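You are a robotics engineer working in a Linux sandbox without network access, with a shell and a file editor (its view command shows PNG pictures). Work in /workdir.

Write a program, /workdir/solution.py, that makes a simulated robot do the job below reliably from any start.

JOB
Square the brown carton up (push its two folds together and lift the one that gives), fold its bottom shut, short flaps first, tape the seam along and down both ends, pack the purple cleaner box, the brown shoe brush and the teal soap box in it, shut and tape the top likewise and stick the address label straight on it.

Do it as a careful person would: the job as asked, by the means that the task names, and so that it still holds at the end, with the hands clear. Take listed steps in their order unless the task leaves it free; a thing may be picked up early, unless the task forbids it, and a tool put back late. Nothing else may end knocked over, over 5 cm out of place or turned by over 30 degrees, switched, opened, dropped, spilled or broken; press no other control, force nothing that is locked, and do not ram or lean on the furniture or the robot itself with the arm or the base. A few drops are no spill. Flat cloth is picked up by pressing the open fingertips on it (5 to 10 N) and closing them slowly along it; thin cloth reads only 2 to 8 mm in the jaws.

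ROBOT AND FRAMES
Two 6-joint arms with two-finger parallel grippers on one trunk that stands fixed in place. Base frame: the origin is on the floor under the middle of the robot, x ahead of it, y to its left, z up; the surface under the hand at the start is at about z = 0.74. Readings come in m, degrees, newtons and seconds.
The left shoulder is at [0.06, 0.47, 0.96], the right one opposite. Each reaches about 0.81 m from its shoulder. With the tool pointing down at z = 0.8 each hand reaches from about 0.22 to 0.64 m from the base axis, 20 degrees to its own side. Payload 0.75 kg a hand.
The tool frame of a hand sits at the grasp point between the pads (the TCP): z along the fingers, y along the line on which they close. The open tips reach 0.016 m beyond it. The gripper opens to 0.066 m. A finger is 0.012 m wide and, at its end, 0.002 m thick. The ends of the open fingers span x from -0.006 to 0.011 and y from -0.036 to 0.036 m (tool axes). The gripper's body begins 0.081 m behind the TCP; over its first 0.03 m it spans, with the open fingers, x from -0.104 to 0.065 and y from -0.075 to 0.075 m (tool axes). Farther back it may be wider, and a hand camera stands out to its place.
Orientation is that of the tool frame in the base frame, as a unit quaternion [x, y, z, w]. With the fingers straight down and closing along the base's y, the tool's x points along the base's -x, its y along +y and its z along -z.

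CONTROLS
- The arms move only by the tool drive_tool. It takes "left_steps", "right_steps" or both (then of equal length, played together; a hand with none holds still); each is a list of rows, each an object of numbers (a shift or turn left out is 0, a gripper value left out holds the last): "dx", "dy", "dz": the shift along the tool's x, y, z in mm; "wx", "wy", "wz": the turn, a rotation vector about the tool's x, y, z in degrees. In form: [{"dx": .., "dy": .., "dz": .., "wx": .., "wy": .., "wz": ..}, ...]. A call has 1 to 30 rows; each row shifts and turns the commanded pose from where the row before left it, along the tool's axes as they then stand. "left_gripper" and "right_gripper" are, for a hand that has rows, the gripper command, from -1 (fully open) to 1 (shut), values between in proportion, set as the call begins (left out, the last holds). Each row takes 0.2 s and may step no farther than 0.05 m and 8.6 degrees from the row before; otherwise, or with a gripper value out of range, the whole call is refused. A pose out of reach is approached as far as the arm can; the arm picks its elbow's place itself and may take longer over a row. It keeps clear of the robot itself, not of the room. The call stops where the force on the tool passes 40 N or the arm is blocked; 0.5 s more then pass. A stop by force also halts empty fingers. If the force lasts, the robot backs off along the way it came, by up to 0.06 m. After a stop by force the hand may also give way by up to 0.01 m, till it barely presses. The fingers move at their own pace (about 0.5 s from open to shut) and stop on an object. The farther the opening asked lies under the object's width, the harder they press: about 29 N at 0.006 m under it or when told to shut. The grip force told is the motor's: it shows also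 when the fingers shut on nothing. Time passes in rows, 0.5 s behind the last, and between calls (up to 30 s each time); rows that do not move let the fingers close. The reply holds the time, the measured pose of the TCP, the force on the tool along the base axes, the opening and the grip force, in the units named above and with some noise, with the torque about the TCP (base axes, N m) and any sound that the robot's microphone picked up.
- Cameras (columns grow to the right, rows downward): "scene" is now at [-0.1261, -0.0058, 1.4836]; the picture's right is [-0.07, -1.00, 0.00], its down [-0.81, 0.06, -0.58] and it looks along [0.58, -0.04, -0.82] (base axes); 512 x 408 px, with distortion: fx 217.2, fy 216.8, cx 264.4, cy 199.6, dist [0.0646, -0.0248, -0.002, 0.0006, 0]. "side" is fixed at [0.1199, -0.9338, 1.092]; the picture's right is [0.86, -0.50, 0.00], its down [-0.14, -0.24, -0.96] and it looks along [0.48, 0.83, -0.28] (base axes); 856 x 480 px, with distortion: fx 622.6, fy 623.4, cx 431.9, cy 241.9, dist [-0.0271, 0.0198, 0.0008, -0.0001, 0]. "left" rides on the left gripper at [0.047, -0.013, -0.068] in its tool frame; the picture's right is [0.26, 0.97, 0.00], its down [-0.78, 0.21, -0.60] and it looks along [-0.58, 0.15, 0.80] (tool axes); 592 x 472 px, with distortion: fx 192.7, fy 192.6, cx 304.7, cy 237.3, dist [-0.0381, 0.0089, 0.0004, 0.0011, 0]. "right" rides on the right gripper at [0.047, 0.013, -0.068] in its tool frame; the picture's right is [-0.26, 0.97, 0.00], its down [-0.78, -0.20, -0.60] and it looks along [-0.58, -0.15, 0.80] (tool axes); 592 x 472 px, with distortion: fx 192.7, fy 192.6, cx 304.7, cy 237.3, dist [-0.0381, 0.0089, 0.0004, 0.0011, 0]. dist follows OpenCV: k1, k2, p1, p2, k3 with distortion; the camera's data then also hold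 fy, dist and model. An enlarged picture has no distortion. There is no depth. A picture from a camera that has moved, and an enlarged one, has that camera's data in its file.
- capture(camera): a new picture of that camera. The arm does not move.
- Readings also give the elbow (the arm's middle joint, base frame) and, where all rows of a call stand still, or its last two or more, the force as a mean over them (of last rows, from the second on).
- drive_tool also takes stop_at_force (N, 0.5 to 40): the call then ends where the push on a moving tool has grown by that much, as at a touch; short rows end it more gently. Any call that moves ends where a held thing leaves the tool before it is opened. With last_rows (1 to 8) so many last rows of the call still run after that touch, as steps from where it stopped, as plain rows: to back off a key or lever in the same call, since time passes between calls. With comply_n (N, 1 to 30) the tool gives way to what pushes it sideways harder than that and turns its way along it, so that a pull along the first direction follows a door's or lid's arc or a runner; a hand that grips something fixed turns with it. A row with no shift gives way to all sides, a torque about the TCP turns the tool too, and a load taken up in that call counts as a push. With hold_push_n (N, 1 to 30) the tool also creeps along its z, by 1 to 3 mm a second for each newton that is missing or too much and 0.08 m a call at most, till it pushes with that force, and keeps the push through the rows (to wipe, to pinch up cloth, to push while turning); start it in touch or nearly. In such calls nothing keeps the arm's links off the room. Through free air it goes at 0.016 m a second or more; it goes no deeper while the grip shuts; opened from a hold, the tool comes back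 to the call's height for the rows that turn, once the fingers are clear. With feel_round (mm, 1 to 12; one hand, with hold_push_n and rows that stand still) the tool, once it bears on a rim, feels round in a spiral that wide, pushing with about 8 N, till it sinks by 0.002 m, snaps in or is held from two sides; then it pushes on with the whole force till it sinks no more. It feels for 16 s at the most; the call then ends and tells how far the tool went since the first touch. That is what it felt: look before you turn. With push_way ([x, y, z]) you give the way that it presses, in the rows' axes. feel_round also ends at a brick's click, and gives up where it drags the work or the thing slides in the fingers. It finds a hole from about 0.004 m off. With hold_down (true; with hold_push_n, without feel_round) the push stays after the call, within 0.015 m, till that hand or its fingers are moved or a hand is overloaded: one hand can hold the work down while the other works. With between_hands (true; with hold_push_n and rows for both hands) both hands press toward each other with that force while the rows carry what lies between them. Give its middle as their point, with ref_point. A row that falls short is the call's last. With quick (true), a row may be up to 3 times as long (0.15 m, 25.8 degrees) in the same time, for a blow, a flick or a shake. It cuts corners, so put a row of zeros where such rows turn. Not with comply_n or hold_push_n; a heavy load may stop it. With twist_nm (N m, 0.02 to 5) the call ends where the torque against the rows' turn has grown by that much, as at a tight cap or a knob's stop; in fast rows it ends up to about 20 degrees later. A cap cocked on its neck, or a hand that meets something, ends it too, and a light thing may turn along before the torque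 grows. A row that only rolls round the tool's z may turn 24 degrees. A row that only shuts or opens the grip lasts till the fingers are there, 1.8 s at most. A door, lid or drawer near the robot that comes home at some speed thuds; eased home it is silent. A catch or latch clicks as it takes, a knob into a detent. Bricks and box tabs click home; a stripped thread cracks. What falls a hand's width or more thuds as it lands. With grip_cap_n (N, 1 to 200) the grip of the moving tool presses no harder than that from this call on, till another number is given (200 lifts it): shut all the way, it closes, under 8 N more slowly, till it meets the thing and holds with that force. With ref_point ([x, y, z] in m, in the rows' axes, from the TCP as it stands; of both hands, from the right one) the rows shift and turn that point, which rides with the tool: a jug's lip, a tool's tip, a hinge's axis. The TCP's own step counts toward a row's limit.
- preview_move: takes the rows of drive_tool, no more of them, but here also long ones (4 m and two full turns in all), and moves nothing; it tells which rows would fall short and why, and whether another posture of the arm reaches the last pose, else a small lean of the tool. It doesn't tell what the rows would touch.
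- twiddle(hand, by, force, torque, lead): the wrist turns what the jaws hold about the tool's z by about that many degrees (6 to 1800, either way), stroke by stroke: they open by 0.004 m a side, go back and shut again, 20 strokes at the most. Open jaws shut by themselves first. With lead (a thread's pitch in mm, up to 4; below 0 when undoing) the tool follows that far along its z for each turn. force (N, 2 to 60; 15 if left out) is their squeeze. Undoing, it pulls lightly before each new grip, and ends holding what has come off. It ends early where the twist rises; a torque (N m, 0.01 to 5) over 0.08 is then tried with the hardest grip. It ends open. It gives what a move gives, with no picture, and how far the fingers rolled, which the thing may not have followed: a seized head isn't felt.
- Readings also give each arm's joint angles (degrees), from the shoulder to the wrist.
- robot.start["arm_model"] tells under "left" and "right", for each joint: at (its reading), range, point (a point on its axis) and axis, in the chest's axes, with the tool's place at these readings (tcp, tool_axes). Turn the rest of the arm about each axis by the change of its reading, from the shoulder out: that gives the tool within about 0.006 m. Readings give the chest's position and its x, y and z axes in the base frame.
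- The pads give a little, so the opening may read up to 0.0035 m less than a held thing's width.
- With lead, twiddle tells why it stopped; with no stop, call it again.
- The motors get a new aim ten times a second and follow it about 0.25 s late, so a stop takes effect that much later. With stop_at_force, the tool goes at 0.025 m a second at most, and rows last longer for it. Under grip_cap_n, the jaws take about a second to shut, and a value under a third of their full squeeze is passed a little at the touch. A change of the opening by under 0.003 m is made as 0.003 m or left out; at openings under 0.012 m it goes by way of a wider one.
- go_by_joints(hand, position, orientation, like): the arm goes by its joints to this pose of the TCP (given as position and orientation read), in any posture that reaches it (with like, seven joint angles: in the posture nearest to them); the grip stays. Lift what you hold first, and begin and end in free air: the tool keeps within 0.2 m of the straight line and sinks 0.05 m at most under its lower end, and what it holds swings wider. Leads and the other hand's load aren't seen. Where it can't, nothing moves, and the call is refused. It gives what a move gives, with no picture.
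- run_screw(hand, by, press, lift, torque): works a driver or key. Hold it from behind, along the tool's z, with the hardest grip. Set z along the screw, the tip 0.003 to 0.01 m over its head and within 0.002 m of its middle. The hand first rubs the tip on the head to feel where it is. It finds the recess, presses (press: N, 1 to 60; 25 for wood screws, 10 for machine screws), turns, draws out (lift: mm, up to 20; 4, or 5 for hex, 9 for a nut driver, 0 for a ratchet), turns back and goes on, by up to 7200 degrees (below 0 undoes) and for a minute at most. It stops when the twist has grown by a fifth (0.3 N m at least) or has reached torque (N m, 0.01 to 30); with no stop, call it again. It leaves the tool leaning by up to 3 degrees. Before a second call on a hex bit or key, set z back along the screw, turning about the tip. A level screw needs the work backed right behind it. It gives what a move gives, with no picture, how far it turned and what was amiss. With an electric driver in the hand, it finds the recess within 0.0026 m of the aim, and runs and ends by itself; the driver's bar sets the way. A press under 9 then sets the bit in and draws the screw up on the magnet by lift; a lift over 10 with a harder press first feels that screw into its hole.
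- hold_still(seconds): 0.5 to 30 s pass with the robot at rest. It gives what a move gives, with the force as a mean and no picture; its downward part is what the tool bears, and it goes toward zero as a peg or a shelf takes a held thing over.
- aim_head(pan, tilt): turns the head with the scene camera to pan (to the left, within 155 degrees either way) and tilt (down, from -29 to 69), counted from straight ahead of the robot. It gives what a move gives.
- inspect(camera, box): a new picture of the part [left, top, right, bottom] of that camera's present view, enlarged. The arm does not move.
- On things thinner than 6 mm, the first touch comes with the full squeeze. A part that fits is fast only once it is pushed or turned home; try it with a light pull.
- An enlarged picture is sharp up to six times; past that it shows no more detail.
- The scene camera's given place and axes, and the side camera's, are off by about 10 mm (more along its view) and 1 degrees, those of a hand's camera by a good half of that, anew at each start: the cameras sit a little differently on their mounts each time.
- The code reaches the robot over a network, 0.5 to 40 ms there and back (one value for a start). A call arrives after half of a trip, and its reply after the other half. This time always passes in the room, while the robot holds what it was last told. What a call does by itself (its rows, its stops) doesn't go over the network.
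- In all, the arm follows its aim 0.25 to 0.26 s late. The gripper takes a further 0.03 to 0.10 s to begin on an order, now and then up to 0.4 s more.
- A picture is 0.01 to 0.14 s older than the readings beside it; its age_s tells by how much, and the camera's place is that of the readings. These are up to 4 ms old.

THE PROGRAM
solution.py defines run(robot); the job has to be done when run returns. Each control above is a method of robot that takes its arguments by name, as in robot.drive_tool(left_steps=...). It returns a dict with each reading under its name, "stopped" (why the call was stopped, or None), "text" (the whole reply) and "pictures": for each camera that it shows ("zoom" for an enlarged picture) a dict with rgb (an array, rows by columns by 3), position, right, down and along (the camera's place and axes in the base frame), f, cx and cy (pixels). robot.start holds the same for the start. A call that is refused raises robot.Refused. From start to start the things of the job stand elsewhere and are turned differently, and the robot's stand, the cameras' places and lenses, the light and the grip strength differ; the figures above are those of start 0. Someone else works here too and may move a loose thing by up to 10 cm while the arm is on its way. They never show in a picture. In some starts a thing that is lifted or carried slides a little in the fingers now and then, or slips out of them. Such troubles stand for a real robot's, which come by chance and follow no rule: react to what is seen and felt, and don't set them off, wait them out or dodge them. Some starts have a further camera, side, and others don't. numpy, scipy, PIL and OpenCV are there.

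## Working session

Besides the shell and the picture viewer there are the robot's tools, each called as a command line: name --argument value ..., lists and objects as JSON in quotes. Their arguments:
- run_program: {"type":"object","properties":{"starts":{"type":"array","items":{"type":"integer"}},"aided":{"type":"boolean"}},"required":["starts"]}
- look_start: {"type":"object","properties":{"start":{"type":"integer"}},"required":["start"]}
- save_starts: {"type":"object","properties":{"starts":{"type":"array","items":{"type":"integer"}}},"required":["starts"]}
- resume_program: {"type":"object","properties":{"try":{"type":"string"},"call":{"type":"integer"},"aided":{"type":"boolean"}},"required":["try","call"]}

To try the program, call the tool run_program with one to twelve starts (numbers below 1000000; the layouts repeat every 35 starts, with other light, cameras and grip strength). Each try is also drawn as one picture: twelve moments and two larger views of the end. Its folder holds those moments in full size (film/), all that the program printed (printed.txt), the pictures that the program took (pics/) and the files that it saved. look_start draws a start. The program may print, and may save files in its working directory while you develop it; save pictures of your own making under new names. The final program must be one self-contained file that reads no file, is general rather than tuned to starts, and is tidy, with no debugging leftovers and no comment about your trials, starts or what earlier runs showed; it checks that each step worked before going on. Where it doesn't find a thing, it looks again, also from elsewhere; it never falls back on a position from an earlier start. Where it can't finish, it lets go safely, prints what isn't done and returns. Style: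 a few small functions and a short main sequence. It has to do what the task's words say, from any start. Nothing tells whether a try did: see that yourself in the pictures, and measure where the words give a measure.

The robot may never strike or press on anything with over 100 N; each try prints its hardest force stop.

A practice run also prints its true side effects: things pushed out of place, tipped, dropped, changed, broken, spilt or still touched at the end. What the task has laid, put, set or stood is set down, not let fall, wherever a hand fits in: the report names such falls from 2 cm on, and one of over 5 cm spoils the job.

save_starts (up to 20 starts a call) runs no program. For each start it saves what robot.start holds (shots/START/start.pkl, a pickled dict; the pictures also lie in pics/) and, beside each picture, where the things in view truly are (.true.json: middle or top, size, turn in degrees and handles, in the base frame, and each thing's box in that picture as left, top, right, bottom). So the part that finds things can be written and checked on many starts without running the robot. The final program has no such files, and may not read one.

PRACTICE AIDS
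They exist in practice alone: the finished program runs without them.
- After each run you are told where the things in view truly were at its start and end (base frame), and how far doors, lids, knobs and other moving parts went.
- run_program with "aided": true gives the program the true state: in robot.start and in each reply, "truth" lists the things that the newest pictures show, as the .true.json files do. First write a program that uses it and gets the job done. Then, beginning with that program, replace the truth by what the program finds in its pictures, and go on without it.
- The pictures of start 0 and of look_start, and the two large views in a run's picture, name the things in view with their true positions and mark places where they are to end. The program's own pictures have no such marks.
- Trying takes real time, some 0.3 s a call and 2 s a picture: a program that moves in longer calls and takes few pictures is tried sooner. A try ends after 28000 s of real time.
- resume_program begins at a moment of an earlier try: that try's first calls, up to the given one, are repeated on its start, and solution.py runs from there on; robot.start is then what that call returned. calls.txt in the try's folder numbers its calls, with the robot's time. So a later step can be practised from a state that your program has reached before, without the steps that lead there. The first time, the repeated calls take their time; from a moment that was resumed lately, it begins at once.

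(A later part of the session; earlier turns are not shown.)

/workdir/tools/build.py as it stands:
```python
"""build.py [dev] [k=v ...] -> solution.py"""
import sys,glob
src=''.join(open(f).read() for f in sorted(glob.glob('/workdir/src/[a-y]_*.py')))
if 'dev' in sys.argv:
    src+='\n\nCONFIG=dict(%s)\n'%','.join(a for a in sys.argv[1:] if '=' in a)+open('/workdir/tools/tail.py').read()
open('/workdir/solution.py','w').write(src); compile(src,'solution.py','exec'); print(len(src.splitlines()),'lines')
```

```bash
cd /workdir; for s in 2108 2121 2123 2100; do echo == $s; awk '/== 6 /,/== 7 /' runs/103_start$s/log.txt | grep -E "D |bare|!!|carton" | cut -c1-220 | head -40; done
```

```text
== 2108
     find pic47 shut_long_flaps:4 carton (0.363 -0.112 -20) left0 right2 0.2s
     find pic48 hold_shut:11 carton (0.364 -0.099 -19) right56 0.2s
     find pic50 seal:10 carton (0.365 -0.095 -18) right56 0.2s
     bare pic51 tack .............
     bare pic54 tack ....#########
     find pic55 tack_down:3 carton (0.367 -0.094 -18) 0.1s
D far h-31 sag36 a0 e-0 w22 d28 R > R
D far h-44 sag36 a0 e-0 w22 d28 R > R
D far h-16 sag37 a0 e-0 w22 d28 R > R
     find pic60 far_end:5 carton (0.367 -0.094 -18) 0.2s
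D near h-31 sag35 a0 e-0 w22 d9 R > R
D near h-44 sag33 a0 e-0 w22 d17  > 
     find pic70 near_end:10 carton (0.364 -0.092 -18) 0.2s
D near h-51 sag33 a-5 e-0 w22 d21  > 
     find pic72 near_end:10 carton (0.364 -0.092 -18) 0.2s
D near h-47 sag31 a5 e-0 w22 d21  > 
D near h-16 sag30 a0 e-0 w23 d21  > 
     find pic75 near_end:10 carton (0.364 -0.092 -18) 0.2s
D near h-23 sag29 a-5 e-0 w23 d21  > 
     find pic77 near_end:10 carton (0.364 -0.092 -18) 0.2s
D near h-19 sag28 a5 e-0 w23 d21  > 
     find pic79 far_end_taped:1 carton (0.361 -0.113 -20) 0.2s
     bare piccap24 far ###
 369  482.8 find_bare:3          d23 R[-1  2 -2] w66 F12 
     bare pic80 seam #################
     bare pic81 near ##.
!! seal_bottom: tape is missing on the near end
     find pic82 put_right:4 carton (0.361 -0.113 -21) 0.2s
     find pic83 shut_long_flaps:4 carton (0.361 -0.113 -21) 0.2s
     find pic84 hold_shut:11 carton (0.365 -0.101 -19) 0.2s
     find pic86 seal:10 carton (0.364 -0.096 -18) 0.2s
     bare pic87 tack #############
     find pic88 tack_down:3 carton (0.364 -0.096 -18) 0.2s
D near h-38 sag47 a0 e-0 w22 d9 R > R
D near h-51 sag47 a0 e-0 w22 d17  > 
     find pic92 near_end:10 carton (0.363 -0.094 -18) 0.2s
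D near h-58 sag46 a-5 e-0 w22 d21  > 
     find pic94 near_end:10 carton (0.364 -0.094 -18) 0.2s
D near h-54 sag43 a5 e-0 w23 d21  > 
D near h-23 sag43 a0 e-0 w23 d9 R > R
== 2121
     find pic49 shut_long_flaps:4 carton (0.357 -0.071 -17) left2 right0 0.2s
     find pic50 hold_shut:11 carton (0.359 -0.067 -17) right56 0.2s
     find pic52 seal:10 carton (0.360 -0.064 -17) right56 0.2s
     bare pic53 tack .............
     bare pic56 tack .....########
     find pic57 tack_down:3 carton (0.361 -0.063 -16) 0.2s
D far h-31 sag45 a0 e2 w22 d38 R > R
D far h-44 sag47 a0 e2 w22 d38 R > R
D far h-16 sag46 a0 e2 w22 d28 R > R
     find pic62 far_end:5 carton (0.361 -0.062 -16) 0.2s
D near h-31 sag39 a0 e2 w22 d13 R > R
D near h-44 sag38 a0 e2 w22 d21  > 
     find pic72 near_end:10 carton (0.365 -0.058 -13) 0.2s
D near h-51 sag37 a-5 e2 w23 d21  > 
     find pic74 near_end:10 carton (0.369 -0.058 -11) 0.6s
D near h-47 sag37 a5 e2 w23 d21  > 
D near h-16 sag32 a0 e2 w23 d13 R > R
     find pic77 far_end_taped:1 carton (0.374 -0.059 -10) 0.2s
     bare piccap22 far ###
 362  499.8 find_bare:3          d24 R[ 2 -1  0] w66 F11 
     bare pic78 seam #################
     bare pic79 near ##.
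!! seal_bottom: tape is missing on the near end
     find pic80 put_right:4 carton (0.374 -0.059 -10) 0.2s
     find pic81 shut_long_flaps:4 carton (0.374 -0.058 -10) 0.2s
     find pic82 hold_shut:11 carton (0.375 -0.051 -9) 0.2s
     find pic85 seal:10 carton (0.375 -0.049 -9) 0.2s
     bare pic86 tack #############
     find pic87 tack_down:3 carton (0.375 -0.049 -9) 0.2s
D near h-38 sag48 a0 e2 w22 d13 R > R
D near h-51 sag46 a0 e2 w23 d21  > 
     find pic91 near_end:10 carton (0.379 -0.045 -7) 0.2s
D near h-58 sag46 a-5 e2 w23 d21  > 
     find pic93 near_end:10 carton (0.382 -0.044 -6) 0.2s
D near h-54 sag41 a5 e2 w24 d21  > 
D near h-23 sag35 a0 e2 w24 d21  > 
     find pic96 near_end:10 carton (0.384 -0.043 -4) 0.6s
D near h-30 sag33 a-5 e2 w24 d9 R > R
     find pic98 far_end_taped:1 carton (0.382 -0.043 -5) 0.2s
     bare piccap34 far ###
== 2123
     find pic51 shut_long_flaps:4 carton (0.361 -0.067 -16) left0 right0 0.2s
     find pic52 hold_shut:11 carton (0.364 -0.062 -16) right58 0.2s
     find pic54 seal:10 carton (0.363 -0.059 -16) right58 0.2s
     bare pic55 tack .............
     bare pic58 tack ....#########
     find pic59 tack_down:3 carton (0.366 -0.059 -16) 0.2s
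D far h-31 sag43 a0 e-0 w22 d28 R > R
D far h-44 sag45 a0 e-0 w22 d28 R > R
D far h-16 sag46 a0 e-0 w22 d28 R > R
     find pic64 far_end:5 carton (0.365 -0.059 -16) 0.2s
D near h-31 sag35 a0 e-0 w22 d9 R > R
D near h-44 sag35 a0 e-0 w22 d17  > 
     find pic74 near_end:10 carton (0.366 -0.055 -13) 0.2s
D near h-51 sag33 a-5 e-0 w22 d21  > 
     find pic76 near_end:10 carton (0.371 -0.054 -10) 0.2s
D near h-47 sag32 a5 e-0 w23 d21  > 
D near h-16 sag27 a0 e-0 w23 d21  > 
     find pic79 far_end_taped:1 carton (0.376 -0.056 -9) 0.2s
     bare piccap22 far ###
 364  493.4 find_bare:3          d24 R[-1  0 -2] w66 F13 
     bare pic80 seam #################
     bare pic81 near ##.
!! seal_bottom: tape is missing on the near end
     find pic82 put_right:4 carton (0.376 -0.055 -9) 0.2s
     find pic83 shut_long_flaps:4 carton (0.376 -0.056 -9) 0.2s
     find pic84 hold_shut:11 carton (0.378 -0.047 -8) 0.2s
     find pic86 seal:10 carton (0.378 -0.045 -8) 0.2s
     bare pic87 tack #############
     find pic88 tack_down:3 carton (0.378 -0.044 -8) 0.2s
D near h-38 sag46 a0 e-0 w22 d9 R > R
D near h-51 sag45 a0 e-0 w22 d17  > 
     find pic92 near_end:10 carton (0.381 -0.041 -6) 0.2s
D near h-58 sag42 a-5 e-0 w22 d21  > 
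     find pic94 near_end:10 carton (0.386 -0.040 -3) 0.2s
D near h-54 sag40 a5 e-0 w23 d21  > 
D near h-23 sag36 a0 e-0 w23 d21  > R
     find pic97 far_end_taped:1 carton (0.392 -0.037 0) 0.2s
     bare piccap33 far ###
 483  652.5 find_bare:3          d26 R[-1 -1  0] w66 F12 
     bare pic98 seam #################
== 2100
     find pic52 shut_long_flaps:4 carton (0.355 -0.088 -20) left2 right-0 0.2s
     find pic53 hold_shut:11 carton (0.360 -0.079 -20) right60 0.2s
     find pic55 seal:10 carton (0.361 -0.077 -20) right60 0.2s
     bare pic56 tack .............
     bare pic59 tack .........####
     find pic60 tack_down:3 carton (0.364 -0.077 -20) 0.2s
D far h-31 sag40 a0 e5 w22 d38 R > R
D far h-44 sag45 a0 e5 w21 d47  > 
     find pic64 far_end:3 carton (0.362 -0.076 -20) 0.2s
D far h-51 sag38 a-5 e5 w20 d55  > 
     find pic66 far_end:3 carton (0.362 -0.076 -20) 0.2s
D far h-47 sag34 a5 e5 w20 d28 R > R
D far h-16 sag34 a0 e5 w20 d28 R > R
     find pic69 far_end:5 carton (0.361 -0.076 -21) 0.2s
D near h-31 sag40 a0 e5 w19 d9 R > R
D near h-44 sag40 a0 e5 w19 d17  > 
     find pic79 near_end:10 carton (0.361 -0.074 -18) 0.2s
D near h-51 sag35 a-5 e5 w19 d21  > 
     find pic81 near_end:10 carton (0.362 -0.074 -18) 0.2s
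D near h-47 sag35 a5 e5 w19 d21  > 
D near h-16 sag32 a0 e5 w19 d13 R > R
     find pic84 far_end_taped:1 carton (0.364 -0.074 -19) 0.2s
     bare piccap25 far ###
 415  538.3 find_bare:3          d23 R[0 2 3] w66 F11 
     bare pic85 seam #################
     bare pic86 near ##.
!! seal_bottom: tape is missing on the near end
     find pic87 put_right:4 carton (0.364 -0.074 -19) 0.2s
     find pic88 shut_long_flaps:4 carton (0.364 -0.074 -19) 0.2s
     find pic89 hold_shut:11 carton (0.367 -0.065 -19) 0.2s
     find pic91 seal:10 carton (0.369 -0.063 -20) 0.2s
     bare pic92 tack #############
     find pic93 tack_down:3 carton (0.369 -0.063 -19) 0.2s
D near h-38 sag28 a0 e5 w22 d21  > 
     find pic96 near_end:10 carton (0.363 -0.060 -19) 0.2s
D near h-45 sag23 a-5 e5 w22 d21  > 
     find pic98 near_end:10 carton (0.364 -0.060 -19) 0.2s
D near h-41 sag21 a5 e5 w22 d21  > 
D near h-51 sag21 a0 e5 w22 d21  > 
     find pic101 near_end:10 carton (0.367 -0.060 -19) 0.2s
```

```bash
cd /workdir/tools; sed -n 150,200p tail.py; python build.py dev press=1 to=6 tries=1; cd ..; for s in 2116 2129 2113 2120 2125 2127 2126 2118; do echo == $s; awk '/== 6 /,/== 7 /' runs/103_start$s/log.txt | grep -E "D near|!!" | cut -c1-220 | head -8; done
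```

```text
        checkpoint(job,number,step.__name__)
        if number==1: log('fix',job.eyes.fix*vec(1e3,1e3,1e3,1,1,1),*[x.offset for x in job.rig.arms.values()],job.eyes.mount[RIGHT][0],'edge',job.edge)
        if number>CONFIG.get('to',99): raise GaveUp
    return _attempt(job,step,*a)
_run=run
if os.path.exists('/workdir/tools/exp.py') and CONFIG.get('exp'): exec(open('/workdir/tools/exp.py').read())
def run(robot):
    spy=Spy(robot); s=robot.start; SPY.append(spy)
    try:
        if s['time_s']==0: return globals()[CONFIG['exp']](Job(spy)) if CONFIG.get('exp') else _run(spy)
        pos=s['left_position']+s['right_position']
        S=[(np.abs(np.subtract(x['pos'],pos)).max()+abs(x['t']-s['time_s'])*1e-4,f,x,X[0]) for f in glob.glob(f"/workdir/runs/{CONFIG.get('src',0):03d}_*/states.pkl") for X in [pickle.load(open(f,'rb'))] for x in X]
        d,f,x,first=min(S,key=lambda k:k[0]); log('state from',f,x['number'],d); spy.n=x['n']
        job=Job.__new__(Job); job.robot=spy; job.rig=Rig(spy); job.put_back=job.lifted=None; job.bare=dict.fromkeys(STRIP,0); job.passes=0; job.roller_error=0.; vars(job).update(unpack_state(x['job'])); job.gun_place=getattr(job,'gun_place',job.gun)
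        for h,a in job.rig.arms.items(): vars(a).update(x['arms'][h])
        e=job.eyes=Eyes.__new__(Eyes); e.rig,e.robot,e.fix,e.mount=job.rig,spy,*x['eyes'][:2]; e.clutter=x['eyes'][3] if len(x['eyes'])>3 else job.clutter-UP*.04; e.whole=View.__new__(View); vars(e.whole).update(first['eyes'][2])
        spy.job=job
        if CONFIG.get('exp'): return globals()[CONFIG['exp']](job)
        for number,(_,step,*a) in enumerate(STEPS):
            if number>=x['number']: attempt(job,step,*a)
        let_go(job)
    except GaveUp: pass
    except Exception: log(traceback.format_exc()); _print(traceback.format_exc()[-600:])
    finally:
        if spy.job and spy.job.carton: spy.job.eyes.look(spy.job.carton.at(z=.83),.2); log('END',spy.n,spy.last['time_s'],carton_text(spy.T)); log(*[f"\n    {n}: { {k:v for k,v in t.items() if k not in('box','name')} }" for n,t in spy.T.items() if 'now' not in t])
2273 lines
== 2116
D near h-31 sag23 a0 e1 w22 d9 R > R
D near h-44 sag24 a0 e1 w22 d9 R > R
D near h-16 sag22 a0 e1 w22 d9 R > R
== 2129
D near h-31 sag35 a0 e1 w22 d13 R > R
D near h-44 sag33 a0 e1 w22 d13 R > R
D near h-16 sag32 a0 e1 w22 d13 R > R
== 2113
D near h-31 sag17 a0 e4 w24 d9 R > R
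D near h-44 sag20 a0 e4 w24 d17  > R
D near h-16 sag16 a0 e4 w24 d9 R > R
== 2120
D near h-31 sag40 a0 e5 w22 d9 R > R
D near h-44 sag38 a0 e5 w22 d17  > 
D near h-51 sag35 a-5 e5 w22 d21  > 
D near h-47 sag31 a5 e5 w23 d21  > 
D near h-16 sag25 a0 e5 w24 d21  > 
D near h-23 sag24 a-5 e5 w24 d21  > 
D near h-19 sag22 a5 e5 w24 d21  > 
== 2125
D near h-31 sag38 a0 e6 w22 d9 R > R
D near h-44 sag39 a0 e6 w22 d9 R > R
D near h-16 sag37 a0 e6 w22 d13 R > R
== 2127
D near h-31 sag34 a0 e1 w22 d13 R > R
D near h-44 sag33 a0 e1 w23 d21  > 
D near h-51 sag31 a-5 e1 w23 d21  > 
D near h-47 sag31 a5 e1 w24 d21  > 
D near h-16 sag28 a0 e1 w24 d21 R > R
== 2126
D near h-31 sag37 a0 e8 w22 d9 R > R
D near h-44 sag32 a0 e8 w22 d17  > R
D near h-16 sag29 a0 e8 w22 d9 R > R
!! seal_bottom: tape is missing on the far end
== 2118
D near h-31 sag43 a0 e0 w22 d9 R > R
D near h-44 sag42 a0 e0 w22 d17 R > R
D near h-16 sag40 a0 e0 w23 d17 R > R
```

run_program --starts '[2108,2121,2123,2100,2122,2116]' --aided true

```text
start 2108: the program ran to its end; ended at 456 s after 362 calls; force stops 0; side effects: none; picture: runs/104_start2108/film.png
truly, at the start (base frame, m): brown carton middle [0.456, -0.091, 0.742], turned -116.0 degrees; purple cleaner box middle [0.308, 0.15, 0.761], turned -91.0 degrees; brown carton inside top [0.421, -0.074, 0.818], turned -116.0 degrees; brown shoe brush middle [0.376, 0.128, 0.756], turned -94.0 degrees; teal soap box middle [0.45, 0.195, 0.754], turned -84.0 degrees; address label middle [0.552, 0.175, 0.815], turned -75.0 degrees; brown carton back bottom flap middle [0.314, -0.188, 0.751], turned to 0.0 degrees (shut 90.0, open 0.0); brown carton front bottom flap middle [0.381, -0.054, 0.742], turned to 0.0 degrees (shut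 90.0, open 0.0); brown carton left bottom flap middle [0.4, -0.024, 0.748], turned to 0.0 degrees (shut 90.0, open 0.0); brown carton right bottom flap middle [0.302, -0.222, 0.744], turned to -0.0 degrees (shut 90.0, open 0.0); brown carton back wall middle [0.39, -0.226, 0.751], turned to 178.0 degrees (shut 90.0, open 0.0); label feeder middle [0.589, 0.184, 0.777], turned -75.0 degrees; brown carton left wall middle [0.472, -0.06, 0.748], turned to 2.0 degrees (shut 90.0, open 0.0); brown carton back top flap middle [0.465, -0.263, 0.751], turned to 0.0 degrees (shut 90.0, open 0.0); brown carton front top flap middle [0.531, -0.129, 0.742], turned to 0.0 degrees (shut 90.0, open 0.0); brown carton left top flap middle [0.544, -0.096, 0.748], turned to 0.0 degrees (shut 90.0, open 0.0)
truly, at the end (base frame, m): brown carton middle [0.33, -0.185, 0.861], turned -20.0 degrees; purple cleaner box middle [0.403, 0.297, 0.761], turned -2.0 degrees; brown carton inside top [0.356, -0.113, 0.901], turned -20.0 degrees; brown shoe brush middle [0.54, 0.333, 0.756], turned -90.0 degrees; teal soap box middle [0.368, 0.687, 0.754], turned 0.0 degrees; address label middle [0.552, 0.175, 0.815], turned -75.0 degrees; brown carton front bottom flap middle [0.343, -0.149, 0.907], turned to 90.7 degrees (shut 90.0, open 0.0); brown carton right bottom flap middle [0.427, -0.139, 0.894], turned to 104.5 degrees (shut 90.0, open 0.0); brown carton left bottom flap middle [0.286, -0.087, 0.894], turned to 104.3 degrees (shut 90.0, open 0.0); brown carton front top flap middle [0.33, -0.185, 0.778], turned to -0.2 degrees (shut 90.0, open 0.0); brown carton back bottom flap middle [0.369, -0.077, 0.906], turned to 91.3 degrees (shut 90.0, open 0.0); brown carton right wall middle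 [0.461, -0.151, 0.861], turned to 89.9 degrees (shut 90.0, open 0.0); brown carton left wall middle [0.251, -0.075, 0.861], turned to 89.9 degrees (shut 90.0, open 0.0); yellow knob middle [0.313, -0.582, 0.75], turned 90.0 degrees; red tape gun middle [0.489, -0.408, 0.769], turned 18.0 degrees; brown carton back wall middle [0.382, -0.041, 0.861], turned to 90.1 degrees (shut 90.0, open 0.0)
truly, parts that move: brown carton back bottom flap turns from 90 (shut) to 0 (open) degrees: 0 at the start, -0.6 to 91.3 on the way, 91.3 at the end; brown carton front bottom flap turns from 90 (shut) to 0 (open) degrees: 0 at the start, -0.7 to 91.2 on the way, 90.7 at the end; brown carton left bottom flap turns from 90 (shut) to 0 (open) degrees: 0 at the start, -11.4 to 158.9 on the way, 104.3 at the end; brown carton right bottom flap turns from 90 (shut) to 0 (open) degrees: -0 at the start, -9.1 to 158.3 on the way, 104.5 at the end; brown carton back wall turns from 90 (shut) to 0 (open) degrees: 178 at the start, 45 to 178 on the way, 90.1 at the end; brown carton left wall turns from 90 (shut) to 0 (open) degrees: 2 at the start, 2 to 135 on the way, 89.9 at the end; brown carton back top flap turns from 90 (shut) to 0 (open) degrees: 0 at the start, -1.3 to 13.7 on the way, 1.1 at the end; brown carton front top flap turns from 90 (shut) to 0 (open) degrees: 0 at the start, -4.2 to 3.3 on the way, -0.2 at the end
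seal_bottom: tape is missing on the near end
Not done: shut and tape the bottom; turn it over; open the top; pack the cleaner box; pack

start 2121: the program ran to its end; ended at 504 s after 389 calls; force stops 0; side effects: none; picture: runs/104_start2121/film.png
truly, at the start (base frame, m): brown carton middle [0.416, -0.056, 0.742], turned -104.0 degrees; purple cleaner box middle [0.285, 0.131, 0.761], turned 86.0 degrees; brown carton inside top [0.377, -0.046, 0.818], turned -104.0 degrees; brown shoe brush middle [0.441, 0.234, 0.756], turned 113.0 degrees; teal soap box middle [0.432, 0.114, 0.754], turned -93.0 degrees; address label middle [0.546, 0.143, 0.815], turned -108.0 degrees; brown carton back bottom flap middle [0.298, -0.181, 0.751], turned to 0.0 degrees (shut 90.0, open 0.0); brown carton front bottom flap middle [0.334, -0.035, 0.742], turned to 0.0 degrees (shut 90.0, open 0.0); brown carton left bottom flap middle [0.346, -0.002, 0.748], turned to 0.0 degrees (shut 90.0, open 0.0); brown carton back wall middle [0.379, -0.201, 0.751], turned to 178.0 degrees (shut 90.0, open 0.0); brown carton left wall middle [0.424, -0.022, 0.748], turned to 2.0 degrees (shut 90.0, open 0.0); label feeder middle [0.582, 0.132, 0.777], turned -108.0 degrees; folded teal t-shirt middle [0.428, 0.463, 0.771], turned -89.0 degrees; brown carton left top flap middle [0.502, -0.041, 0.748], turned to 0.0 degrees (shut 90.0, open 0.0); brown carton back top flap middle [0.461, -0.221, 0.751], turned to 0.0 degrees (shut 90.0, open 0.0); brown carton front top flap middle [0.497, -0.076, 0.742], turned to 0.0 degrees (shut 90.0, open 0.0)
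truly, at the end (base frame, m): brown carton middle [0.352, -0.132, 0.861], turned -10.0 degrees; purple cleaner box middle [0.55, 0.29, 0.761], turned 179.0 degrees; brown carton inside top [0.365, -0.057, 0.901], turned -10.0 degrees; brown shoe brush middle [0.397, 0.638, 0.756], turned 0.0 degrees; teal soap box middle [0.308, 0.297, 0.754], turned 177.0 degrees; address label middle [0.546, 0.143, 0.815], turned -108.0 degrees; brown carton front bottom flap middle [0.358, -0.095, 0.907], turned to 90.0 degrees (shut 90.0, open 0.0); red tape gun middle [0.42, -0.44, 0.769], turned 13.0 degrees; brown carton back wall middle [0.384, 0.018, 0.861], turned to 92.2 degrees (shut 90.0, open 0.0); brown carton back bottom flap middle [0.377, -0.02, 0.907], turned to 90.5 degrees (shut 90.0, open 0.0); brown carton left bottom flap middle [0.295, -0.045, 0.9], turned to 95.4 degrees (shut 90.0, open 0.0); folded teal t-shirt middle [0.428, 0.463, 0.771], turned -89.0 degrees; brown carton front top flap middle [0.352, -0.132, 0.778], turned to -0.3 degrees (shut 90.0, open 0.0); brown carton left wall middle [0.258, -0.037, 0.861], turned to 87.8 degrees (shut 90.0, open 0.0); brown carton right bottom flap middle [0.441, -0.069, 0.899], turned to 95.8 degrees (shut 90.0, open 0.0); folded teal t-shirt middle [0.431, 0.467, 0.75], turned -91.0 degrees
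truly, parts that move: brown carton back bottom flap turns from 90 (shut) to 0 (open) degrees: 0 at the start, -1.3 to 90.5 on the way, 90.5 at the end; brown carton front bottom flap turns from 90 (shut) to 0 (open) degrees: 0 at the start, -1.4 to 90.5 on the way, 90 at the end; brown carton left bottom flap turns from 90 (shut) to 0 (open) degrees: 0 at the start, -9.2 to 158.2 on the way, 95.4 at the end; brown carton back wall turns from 90 (shut) to 0 (open) degrees: 178 at the start, 45 to 178 on the way, 92.2 at the end; brown carton left wall turns from 90 (shut) to 0 (open) degrees: 2 at the start, 2 to 135 on the way, 87.8 at the end; brown carton left top flap turns from 90 (shut) to 0 (open) degrees: 0 at the start, 0 to 0 on the way, -0 at the end; brown carton back top flap turns from 90 (shut) to 0 (open) degrees: 0 at the start, 0 to 5.9 on the way, 1.6 at the end; brown carton front top flap turns from 90 (shut) to 0 (open) degrees: 0 at the start, -0.9 to 1.3 on the way, -0.3 at the end
seal_bottom: tape is missing on the near end
Not done: shut and tape the bottom; turn it over; open the top; pack the cleaner box; pack

start 2123: the program ran to its end; ended at 492 s after 384 calls; force stops 0; side effects: none; picture: runs/104_start2123/film.png
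truly, at the start (base frame, m): brown carton middle [0.441, -0.161, 0.742], turned -123.0 degrees; purple cleaner box middle [0.291, 0.064, 0.761], turned 94.0 degrees; brown carton inside top [0.408, -0.139, 0.818], turned -123.0 degrees; brown shoe brush middle [0.358, 0.087, 0.756], turned -84.0 degrees; teal soap box middle [0.446, 0.093, 0.754], turned -95.0 degrees; address label middle [0.547, 0.098, 0.815], turned -111.0 degrees; brown carton back bottom flap middle [0.29, -0.241, 0.751], turned to 0.0 degrees (shut 90.0, open 0.0); brown carton back wall middle [0.36, -0.287, 0.751], turned to 178.0 degrees (shut 90.0, open 0.0); brown carton front bottom flap middle [0.371, -0.115, 0.742], turned to 0.0 degrees (shut 90.0, open 0.0); brown carton left bottom flap middle [0.393, -0.088, 0.748], turned to 0.0 degrees (shut 90.0, open 0.0); brown carton left wall middle [0.46, -0.131, 0.748], turned to 2.0 degrees (shut 90.0, open 0.0); brown carton right bottom flap middle [0.274, -0.273, 0.744], turned to -0.0 degrees (shut 90.0, open 0.0); brown carton back top flap middle [0.431, -0.332, 0.751], turned to 0.0 degrees (shut 90.0, open 0.0); brown carton front top flap middle [0.512, -0.206, 0.742], turned to 0.0 degrees (shut 90.0, open 0.0); brown carton left top flap middle [0.527, -0.174, 0.748], turned to 0.0 degrees (shut 90.0, open 0.0); label feeder middle [0.583, 0.084, 0.777], turned -111.0 degrees
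truly, at the end (base frame, m): brown carton middle [0.365, -0.136, 0.861], turned -9.0 degrees; purple cleaner box middle [0.476, 0.265, 0.761], turned -180.0 degrees; brown carton inside top [0.377, -0.06, 0.901], turned -9.0 degrees; brown shoe brush middle [0.382, 0.588, 0.756], turned 0.0 degrees; teal soap box middle [0.501, 0.601, 0.754], turned -91.0 degrees; address label middle [0.547, 0.098, 0.815], turned -111.0 degrees; brown carton back bottom flap middle [0.387, -0.022, 0.907], turned to 90.5 degrees (shut 90.0, open 0.0); brown carton back wall middle [0.393, 0.015, 0.861], turned to 91.7 degrees (shut 90.0, open 0.0); brown carton right bottom flap middle [0.452, -0.071, 0.899], turned to 96.0 degrees (shut 90.0, open 0.0); brown carton left bottom flap middle [0.306, -0.049, 0.899], turned to 95.8 degrees (shut 90.0, open 0.0); brown carton front bottom flap middle [0.371, -0.098, 0.907], turned to 89.9 degrees (shut 90.0, open 0.0); brown carton right wall middle [0.489, -0.078, 0.861], turned to 88.3 degrees (shut 90.0, open 0.0); brown carton left wall middle [0.268, -0.042, 0.861], turned to 88.3 degrees (shut 90.0, open 0.0); brown carton back top flap middle [0.393, 0.015, 0.778], turned to 0.8 degrees (shut 90.0, open 0.0); brown carton left top flap middle [0.268, -0.042, 0.782], turned to -0.0 degrees (shut 90.0, open 0.0); label feeder middle [0.583, 0.084, 0.777], turned -111.0 degrees
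truly, parts that move: brown carton back bottom flap turns from 90 (shut) to 0 (open) degrees: 0 at the start, -1.5 to 90.5 on the way, 90.5 at the end; brown carton back wall turns from 90 (shut) to 0 (open) degrees: 178 at the start, 45 to 178 on the way, 91.7 at the end; brown carton front bottom flap turns from 90 (shut) to 0 (open) degrees: 0 at the start, -1.4 to 90.5 on the way, 89.9 at the end; brown carton left bottom flap turns from 90 (shut) to 0 (open) degrees: 0 at the start, -4.8 to 158.7 on the way, 95.8 at the end; brown carton left wall turns from 90 (shut) to 0 (open) degrees: 2 at the start, 2 to 135 on the way, 88.3 at the end; brown carton right bottom flap turns from 90 (shut) to 0 (open) degrees: -0 at the start, -9.9 to 159 on the way, 96 at the end; brown carton back top flap turns from 90 (shut) to 0 (open) degrees: 0 at the start, -1 to 4.9 on the way, 0.8 at the end; brown carton front top flap turns from 90 (shut) to 0 (open) degrees: 0 at the start, -0.6 to 2.4 on the way, 0.1 at the end
Not done: turn it over; open the top; pack the cleaner box; pack the shoe brush; pack the

start 2100: the program ran to its end; ended at 493 s after 392 calls; force stops 0; side effects: none; picture: runs/104_start2100/film.png
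truly, at the start (base frame, m): purple cleaner box middle [0.281, -0.059, 0.761], turned -85.0 degrees; brown carton inside top [0.478, -0.213, 0.818], turned -77.0 degrees; brown shoe brush middle [0.365, 0.099, 0.756], turned -15.0 degrees; teal soap box middle [0.4, -0.028, 0.754], turned -51.0 degrees; address label middle [0.6, 0.016, 0.815], turned -89.0 degrees; brown carton left bottom flap middle [0.431, -0.188, 0.748], turned to 0.0 degrees (shut 90.0, open 0.0); brown carton front bottom flap middle [0.435, -0.223, 0.742], turned to 0.0 degrees (shut 90.0, open 0.0); brown carton back bottom flap middle [0.469, -0.369, 0.751], turned to 0.0 degrees (shut 90.0, open 0.0); brown carton left wall middle [0.509, -0.17, 0.748], turned to 2.0 degrees (shut 90.0, open 0.0); brown carton right bottom flap middle [0.481, -0.403, 0.744], turned to -0.0 degrees (shut 90.0, open 0.0); brown carton back wall middle [0.551, -0.35, 0.751], turned to 178.0 degrees (shut 90.0, open 0.0); brown carton right wall middle [0.559, -0.385, 0.744], turned to 2.0 degrees (shut 90.0, open 0.0); brown carton left top flap middle [0.587, -0.152, 0.748], turned to 0.0 degrees (shut 90.0, open 0.0); brown carton front top flap middle [0.598, -0.185, 0.742], turned to 0.0 degrees (shut 90.0, open 0.0); brown carton back top flap middle [0.632, -0.331, 0.751], turned to 0.0 degrees (shut 90.0, open 0.0); brown carton right top flap middle [0.636, -0.366, 0.744], turned to -0.0 degrees (shut 90.0, open 0.0)
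truly, at the end (base frame, m): brown carton middle [0.339, -0.139, 0.861], turned -18.0 degrees; purple cleaner box middle [0.399, 0.535, 0.761], turned 1.0 degrees; brown carton inside top [0.363, -0.066, 0.901], turned -18.0 degrees; brown shoe brush middle [0.559, 0.535, 0.756], turned 1.0 degrees; teal soap box middle [0.28, 0.586, 0.754], turned -89.0 degrees; address label middle [0.6, 0.016, 0.815], turned -89.0 degrees; brown carton front bottom flap middle [0.351, -0.103, 0.907], turned to 90.0 degrees (shut 90.0, open 0.0); folded teal t-shirt middle [0.428, 0.363, 0.771], turned -89.0 degrees; folded teal t-shirt middle [0.431, 0.367, 0.75], turned -91.0 degrees; brown carton right bottom flap middle [0.435, -0.089, 0.895], turned to 102.9 degrees (shut 90.0, open 0.0); brown carton left bottom flap middle [0.293, -0.045, 0.898], turned to 97.3 degrees (shut 90.0, open 0.0); brown carton front top flap middle [0.339, -0.14, 0.778], turned to -1.0 degrees (shut 90.0, open 0.0); brown carton back wall middle [0.389, 0.006, 0.861], turned to 91.1 degrees (shut 90.0, open 0.0); brown carton back bottom flap middle [0.377, -0.03, 0.907], turned to 90.9 degrees (shut 90.0, open 0.0); brown carton left wall middle [0.257, -0.033, 0.861], turned to 88.9 degrees (shut 90.0, open 0.0); brown carton right wall middle [0.471, -0.101, 0.861], turned to 88.9 degrees (shut 90.0, open 0.0)
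truly, parts that move: brown carton left bottom flap turns from 90 (shut) to 0 (open) degrees: 0 at the start, -6.3 to 159.1 on the way, 97.3 at the end; brown carton front bottom flap turns from 90 (shut) to 0 (open) degrees: 0 at the start, -1.4 to 90.6 on the way, 90 at the end; brown carton back bottom flap turns from 90 (shut) to 0 (open) degrees: 0 at the start, -1.5 to 90.9 on the way, 90.9 at the end; brown carton left wall turns from 90 (shut) to 0 (open) degrees: 2 at the start, 2 to 135 on the way, 88.9 at the end; brown carton right bottom flap turns from 90 (shut) to 0 (open) degrees: -0 at the start, -12.3 to 158.8 on the way, 102.9 at the end; brown carton back wall turns from 90 (shut) to 0 (open) degrees: 178 at the start, 45 to 178 on the way, 91.1 at the end; brown carton right wall turns from 90 (shut) to 0 (open) degrees: 2 at the start, 2 to 135 on the way, 88.9 at the end; brown carton left top flap turns from 90 (shut) to 0 (open) degrees: 0 at the start, 0 to 0 on the way, -0 at the end
seal_bottom: tape is missing on the seam
Not done: shut and tape the bottom; turn it over; open the top; pack the cleaner box; pack

start 2122: the program ran to its end; ended at 465 s after 344 calls; force stops 0; side effects: none; picture: runs/104_start2122/film.png
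truly, at the start (base frame, m): brown carton middle [0.418, -0.253, 0.742], turned -94.0 degrees; purple cleaner box middle [0.32, -0.041, 0.761], turned -96.0 degrees; brown carton inside top [0.379, -0.251, 0.818], turned -94.0 degrees; brown shoe brush middle [0.452, -0.056, 0.756], turned -54.0 degrees; teal soap box middle [0.448, 0.081, 0.754], turned 78.0 degrees; address label middle [0.545, 0.013, 0.815], turned -89.0 degrees; brown carton back wall middle [0.408, -0.403, 0.751], turned to 178.0 degrees (shut 90.0, open 0.0); brown carton back bottom flap middle [0.325, -0.397, 0.751], turned to 0.0 degrees (shut 90.0, open 0.0); brown carton back top flap middle [0.492, -0.409, 0.751], turned to 0.0 degrees (shut 90.0, open 0.0); brown carton front bottom flap middle [0.335, -0.248, 0.742], turned to 0.0 degrees (shut 90.0, open 0.0); brown carton left wall middle [0.421, -0.218, 0.748], turned to 2.0 degrees (shut 90.0, open 0.0); brown carton left bottom flap middle [0.341, -0.213, 0.748], turned to 0.0 degrees (shut 90.0, open 0.0); brown carton front top flap middle [0.502, -0.259, 0.742], turned to 0.0 degrees (shut 90.0, open 0.0); brown carton left top flap middle [0.5, -0.224, 0.748], turned to 0.0 degrees (shut 90.0, open 0.0); red tape gun middle [0.526, -0.633, 0.769], turned 5.0 degrees; folded teal t-shirt middle [0.428, 0.313, 0.771], turned -89.0 degrees
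truly, at the end (base frame, m): brown carton middle [0.329, -0.142, 0.861], turned -20.0 degrees; purple cleaner box middle [0.412, 0.49, 0.761], turned 0.0 degrees; brown carton inside top [0.355, -0.07, 0.901], turned -20.0 degrees; brown shoe brush middle [0.553, 0.52, 0.756], turned -90.0 degrees; teal soap box middle [0.29, 0.539, 0.754], turned 89.0 degrees; address label middle [0.545, 0.013, 0.815], turned -89.0 degrees; brown carton back bottom flap middle [0.37, -0.034, 0.906], turned to 91.4 degrees (shut 90.0, open 0.0); brown carton back wall middle [0.383, 0.001, 0.861], turned to 90.4 degrees (shut 90.0, open 0.0); brown carton right bottom flap middle [0.427, -0.097, 0.891], turned to 108.1 degrees (shut 90.0, open 0.0); brown carton left bottom flap middle [0.285, -0.044, 0.893], turned to 105.6 degrees (shut 90.0, open 0.0); brown carton front bottom flap middle [0.342, -0.107, 0.907], turned to 90.8 degrees (shut 90.0, open 0.0); brown carton right wall middle [0.461, -0.109, 0.861], turned to 89.6 degrees (shut 90.0, open 0.0); brown carton left wall middle [0.251, -0.031, 0.861], turned to 89.6 degrees (shut 90.0, open 0.0); brown carton back top flap middle [0.383, 0.001, 0.778], turned to 1.3 degrees (shut 90.0, open 0.0); brown carton left top flap middle [0.251, -0.031, 0.782], turned to 0.0 degrees (shut 90.0, open 0.0); label feeder middle [0.583, 0.014, 0.777], turned -89.0 degrees
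truly, parts that move: brown carton back wall turns from 90 (shut) to 0 (open) degrees: 178 at the start, 45 to 178 on the way, 90.4 at the end; brown carton back bottom flap turns from 90 (shut) to 0 (open) degrees: 0 at the start, -2 to 91.4 on the way, 91.4 at the end; brown carton back top flap turns from 90 (shut) to 0 (open) degrees: 0 at the start, -1.1 to 13 on the way, 1.3 at the end; brown carton front bottom flap turns from 90 (shut) to 0 (open) degrees: 0 at the start, -1.5 to 91.3 on the way, 90.8 at the end; brown carton left wall turns from 90 (shut) to 0 (open) degrees: 2 at the start, 2 to 135 on the way, 89.6 at the end; brown carton left bottom flap turns from 90 (shut) to 0 (open) degrees: 0 at the start, -10 to 158.7 on the way, 105.6 at the end; brown carton front top flap turns from 90 (shut) to 0 (open) degrees: 0 at the start, -6.2 to 2.2 on the way, -4.2 at the end; brown carton left top flap turns from 90 (shut) to 0 (open) degrees: 0 at the start, 0 to 0 on the way, 0 at the end
Not done: turn it over; open the top; pack the cleaner box; pack the shoe brush; pack the

start 2116: the program ran to its end; ended at 469 s after 349 calls; force stops 0; side effects: none; picture: runs/104_start2116/film.png
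truly, at the start (base frame, m): brown carton middle [0.438, -0.195, 0.742], turned -90.0 degrees; purple cleaner box middle [0.305, 0.001, 0.761], turned 100.0 degrees; brown carton inside top [0.398, -0.195, 0.818], turned -90.0 degrees; brown shoe brush middle [0.417, 0.127, 0.756], turned 122.0 degrees; teal soap box middle [0.398, 0.007, 0.754], turned 82.0 degrees; address label middle [0.536, 0.03, 0.815], turned -90.0 degrees; brown carton back bottom flap middle [0.354, -0.345, 0.751], turned to 0.0 degrees (shut 90.0, open 0.0); brown carton back wall middle [0.438, -0.345, 0.751], turned to 178.0 degrees (shut 90.0, open 0.0); brown carton front bottom flap middle [0.354, -0.195, 0.742], turned to 0.0 degrees (shut 90.0, open 0.0); brown carton left bottom flap middle [0.358, -0.16, 0.748], turned to 0.0 degrees (shut 90.0, open 0.0); label feeder middle [0.574, 0.03, 0.777], turned -90.0 degrees; brown carton back top flap middle [0.522, -0.345, 0.751], turned to 0.0 degrees (shut 90.0, open 0.0); brown carton left wall middle [0.438, -0.16, 0.748], turned to 2.0 degrees (shut 90.0, open 0.0); brown carton front top flap middle [0.522, -0.195, 0.742], turned to 0.0 degrees (shut 90.0, open 0.0); brown carton left top flap middle [0.518, -0.16, 0.748], turned to 0.0 degrees (shut 90.0, open 0.0); folded teal t-shirt middle [0.428, 0.363, 0.771], turned -89.0 degrees
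truly, at the end (base frame, m): brown carton middle [0.358, -0.148, 0.861], turned -12.0 degrees; purple cleaner box middle [0.402, 0.543, 0.761], turned -179.0 degrees; brown carton inside top [0.373, -0.073, 0.901], turned -12.0 degrees; brown shoe brush middle [0.564, 0.542, 0.756], turned 178.0 degrees; teal soap box middle [0.279, 0.601, 0.754], turned 91.0 degrees; address label middle [0.536, 0.03, 0.815], turned -90.0 degrees; brown carton back bottom flap middle [0.386, -0.036, 0.907], turned to 90.5 degrees (shut 90.0, open 0.0); brown carton back wall middle [0.394, 0.001, 0.861], turned to 92.1 degrees (shut 90.0, open 0.0); brown carton right bottom flap middle [0.448, -0.088, 0.9], turned to 95.6 degrees (shut 90.0, open 0.0); brown carton left bottom flap middle [0.303, -0.06, 0.899], turned to 95.9 degrees (shut 90.0, open 0.0); brown carton front bottom flap middle [0.365, -0.111, 0.907], turned to 90.0 degrees (shut 90.0, open 0.0); brown carton right wall middle [0.485, -0.097, 0.861], turned to 87.9 degrees (shut 90.0, open 0.0); brown carton left wall middle [0.266, -0.051, 0.861], turned to 87.9 degrees (shut 90.0, open 0.0); brown carton back top flap middle [0.394, 0.0, 0.778], turned to 1.8 degrees (shut 90.0, open 0.0); brown carton left top flap middle [0.266, -0.051, 0.782], turned to -0.0 degrees (shut 90.0, open 0.0); label feeder middle [0.574, 0.03, 0.777], turned -90.0 degrees
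truly, parts that move: brown carton back bottom flap turns from 90 (shut) to 0 (open) degrees: 0 at the start, -1.5 to 90.5 on the way, 90.5 at the end; brown carton back wall turns from 90 (shut) to 0 (open) degrees: 178 at the start, 45 to 178 on the way, 92.1 at the end; brown carton front bottom flap turns from 90 (shut) to 0 (open) degrees: 0 at the start, -1.4 to 90.5 on the way, 90 at the end; brown carton left bottom flap turns from 90 (shut) to 0 (open) degrees: 0 at the start, -5.5 to 159 on the way, 95.9 at the end; brown carton back top flap turns from 90 (shut) to 0 (open) degrees: 0 at the start, -0.5 to 6.5 on the way, 1.8 at the end; brown carton left wall turns from 90 (shut) to 0 (open) degrees: 2 at the start, 2 to 135 on the way, 87.9 at the end; brown carton front top flap turns from 90 (shut) to 0 (open) degrees: 0 at the start, -1.2 to 1.9 on the way, -0.6 at the end; brown carton left top flap turns from 90 (shut) to 0 (open) degrees: 0 at the start, 0 to 0 on the way, -0 at the end
Not done: turn it over; open the top; pack the cleaner box; pack the shoe brush; pack the
```

```bash
cd /workdir; for s in 2108 2121 2123 2100 2122 2116; do echo == $s; awk '/== 6 /,/== 7 /' runs/104_start$s/log.txt | grep -E "D near|bare.*(near|seam|far)" | cut -c1-200 | head -12; done
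```

```text
== 2108
D near h-31 sag38 a0 e-1 w22 d9 TRUE[-127, -8, -41] y2 l81 R > TRUE[-127, -9, -41] y2 l81 R
D near h-44 sag36 a0 e-1 w22 1st TRUE[-127, 0, -53] y4 l81  d17 TRUE[-126, 0, -54] y3 l80  > TRUE[-126, 1, -68] y2 l80 
D near h-51 sag35 a-5 e-1 w22 1st TRUE[-127, -5, -55] y3 l82  d21 TRUE[-125, -6, -54] y1 l82  > TRUE[-126, -5, -61] y1 l82 
D near h-47 sag32 a5 e-1 w22 1st TRUE[-127, 9, -57] y4 l81  d21 TRUE[-126, 7, -57] y4 l80  > TRUE[-127, 9, -64] y3 l80 
D near h-16 sag30 a0 e-1 w22 d9 TRUE[-126, 1, -19] y3 l82 R > TRUE[-126, 2, -14] y3 l81 R
     bare piccap22 far ###
     bare pic89 seam #################
     bare pic90 near ##.
== 2121
D near h-31 sag37 a0 e2 w22 d9 TRUE[-127, -7, -36] y1 l82 R > TRUE[-126, -5, -33] y2 l83 R
D near h-44 sag36 a0 e2 w22 1st TRUE[-127, 1, -52] y2 l82  d17 TRUE[-126, -2, -56] y-2 l81  > TRUE[-125, 3, -64] y-2 l82 
D near h-51 sag36 a-5 e2 w23 1st TRUE[-126, 2, -57] y0 l83  d21 TRUE[-126, 0, -61] y-2 l81  > TRUE[-125, 0, -69] y-2 l79 
D near h-47 sag34 a5 e2 w23 1st TRUE[-127, 14, -53] y2 l83  d21 TRUE[-126, 11, -55] y-2 l82  > TRUE[-125, 9, -61] y-2 l81 
D near h-16 sag30 a0 e2 w23 d9 TRUE[-126, 7, -15] y-0 l85 R > TRUE[-126, 6, -13] y-1 l84 R
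     bare piccap22 far ###
     bare pic91 seam #################
     bare pic92 near ##.
== 2123
D near h-31 sag33 a0 e-1 w22 1st TRUE[-128, -1, -45] y2 l81  d13 TRUE[-128, -3, -48] y2 l80 R > TRUE[-128, -4, -48] y1 l80 R
D near h-44 sag33 a0 e-1 w22 1st TRUE[-127, 4, -55] y2 l82  d21 TRUE[-126, 2, -56] y-2 l81  > TRUE[-125, 4, -67] y-2 l80 
D near h-51 sag31 a-5 e-1 w22 1st TRUE[-128, 7, -63] y2 l82  d21 TRUE[-125, 7, -63] y-0 l82  > TRUE[-126, 2, -65] y-2 l80 
D near h-47 sag29 a5 e-1 w22 1st TRUE[-128, 15, -58] y2 l82  d21 TRUE[-127, 17, -58] y1 l82  > TRUE[-127, 14, -67] y-0 l80 
D near h-16 sag28 a0 e-1 w22 1st TRUE[-126, 4, -23] y-1 l84  d17 TRUE[-126, 5, -23] y-0 l84 R > TRUE[-125, 1, -18] y-2 l83 RR
     bare piccap22 far ###
     bare pic95 seam #################
     bare pic96 near ###
== 2100
D near h-31 sag35 a0 e5 w21 1st TRUE[-127, -5, -41] y1 l83  d21 TRUE[-126, -19, -51] y-2 l80  > TRUE[-127, -19, -53] y-2 l79 
D near h-38 sag27 a-5 e5 w21 d9 TRUE[-128, 4, -49] y6 l81 R > TRUE[-128, 4, -46] y6 l82 R
D near h-44 sag29 a0 e5 w21 1st TRUE[-127, 3, -55] y4 l82  d17 TRUE[-128, 4, -58] y4 l80  > TRUE[-127, 5, -66] y3 l81 
D near h-51 sag29 a-5 e5 w20 1st TRUE[-126, -2, -59] y2 l83  d21 TRUE[-126, -5, -59] y-1 l83  > TRUE[-126, -6, -62] y-1 l82 
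D near h-47 sag29 a5 e5 w20 1st TRUE[-126, 4, -54] y1 l82  d21 TRUE[-125, -7, -53] y-2 l82  > TRUE[-126, -6, -58] y-2 l82 
D near h-16 sag23 a0 e5 w20 1st TRUE[-126, -10, -24] y1 l84  d13 TRUE[-126, -6, -27] y2 l82 R > TRUE[-126, -8, -22] y2 l82 R
     bare piccap23 far ###
     bare pic95 seam .################
     bare pic96 near ###
== 2122
D near h-31 sag42 a0 e0 w22 d9 TRUE[-126, -12, -39] y-1 l81 R > TRUE[-126, -12, -39] y-1 l81 R
D near h-44 sag39 a0 e0 w22 d9 TRUE[-126, 1, -48] y2 l83 R > TRUE[-126, 4, -59] y2 l82 R
D near h-16 sag38 a0 e0 w22 d9 TRUE[-126, -12, -18] y-0 l83 R > TRUE[-125, -15, -16] y-1 l82 R
     bare piccap23 far ###
     bare pic81 seam #################
     bare pic82 near ###
== 2116
D near h-31 sag14 a0 e-0 w22 1st TRUE[-127, -4, -20] y1 l87  d17 TRUE[-127, -2, -22] y2 l86 R > TRUE[-127, -2, -22] y2 l86 R
D near h-44 sag12 a0 e-0 w22 1st TRUE[-128, 9, -36] y3 l86  d21 TRUE[-126, 13, -36] y2 l86  > TRUE[-126, 16, -47] y1 l86 R
D near h-16 sag12 a0 e-0 w22 1st TRUE[-133, 2, -5] y-2 l87  d21 TRUE[-125, 4, -4] y-1 l88  > TRUE[-121, 3, 4] y-2 l87 
D near h-23 sag12 a-5 e-0 w22 1st TRUE[-130, -6, -12] y1 l87  d21 TRUE[-127, -2, -14] y2 l86 R > TRUE[-127, -3, -12] y2 l86 R
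     bare piccap21 far ###
     bare pic86 seam #################
     bare pic87 near ###
```

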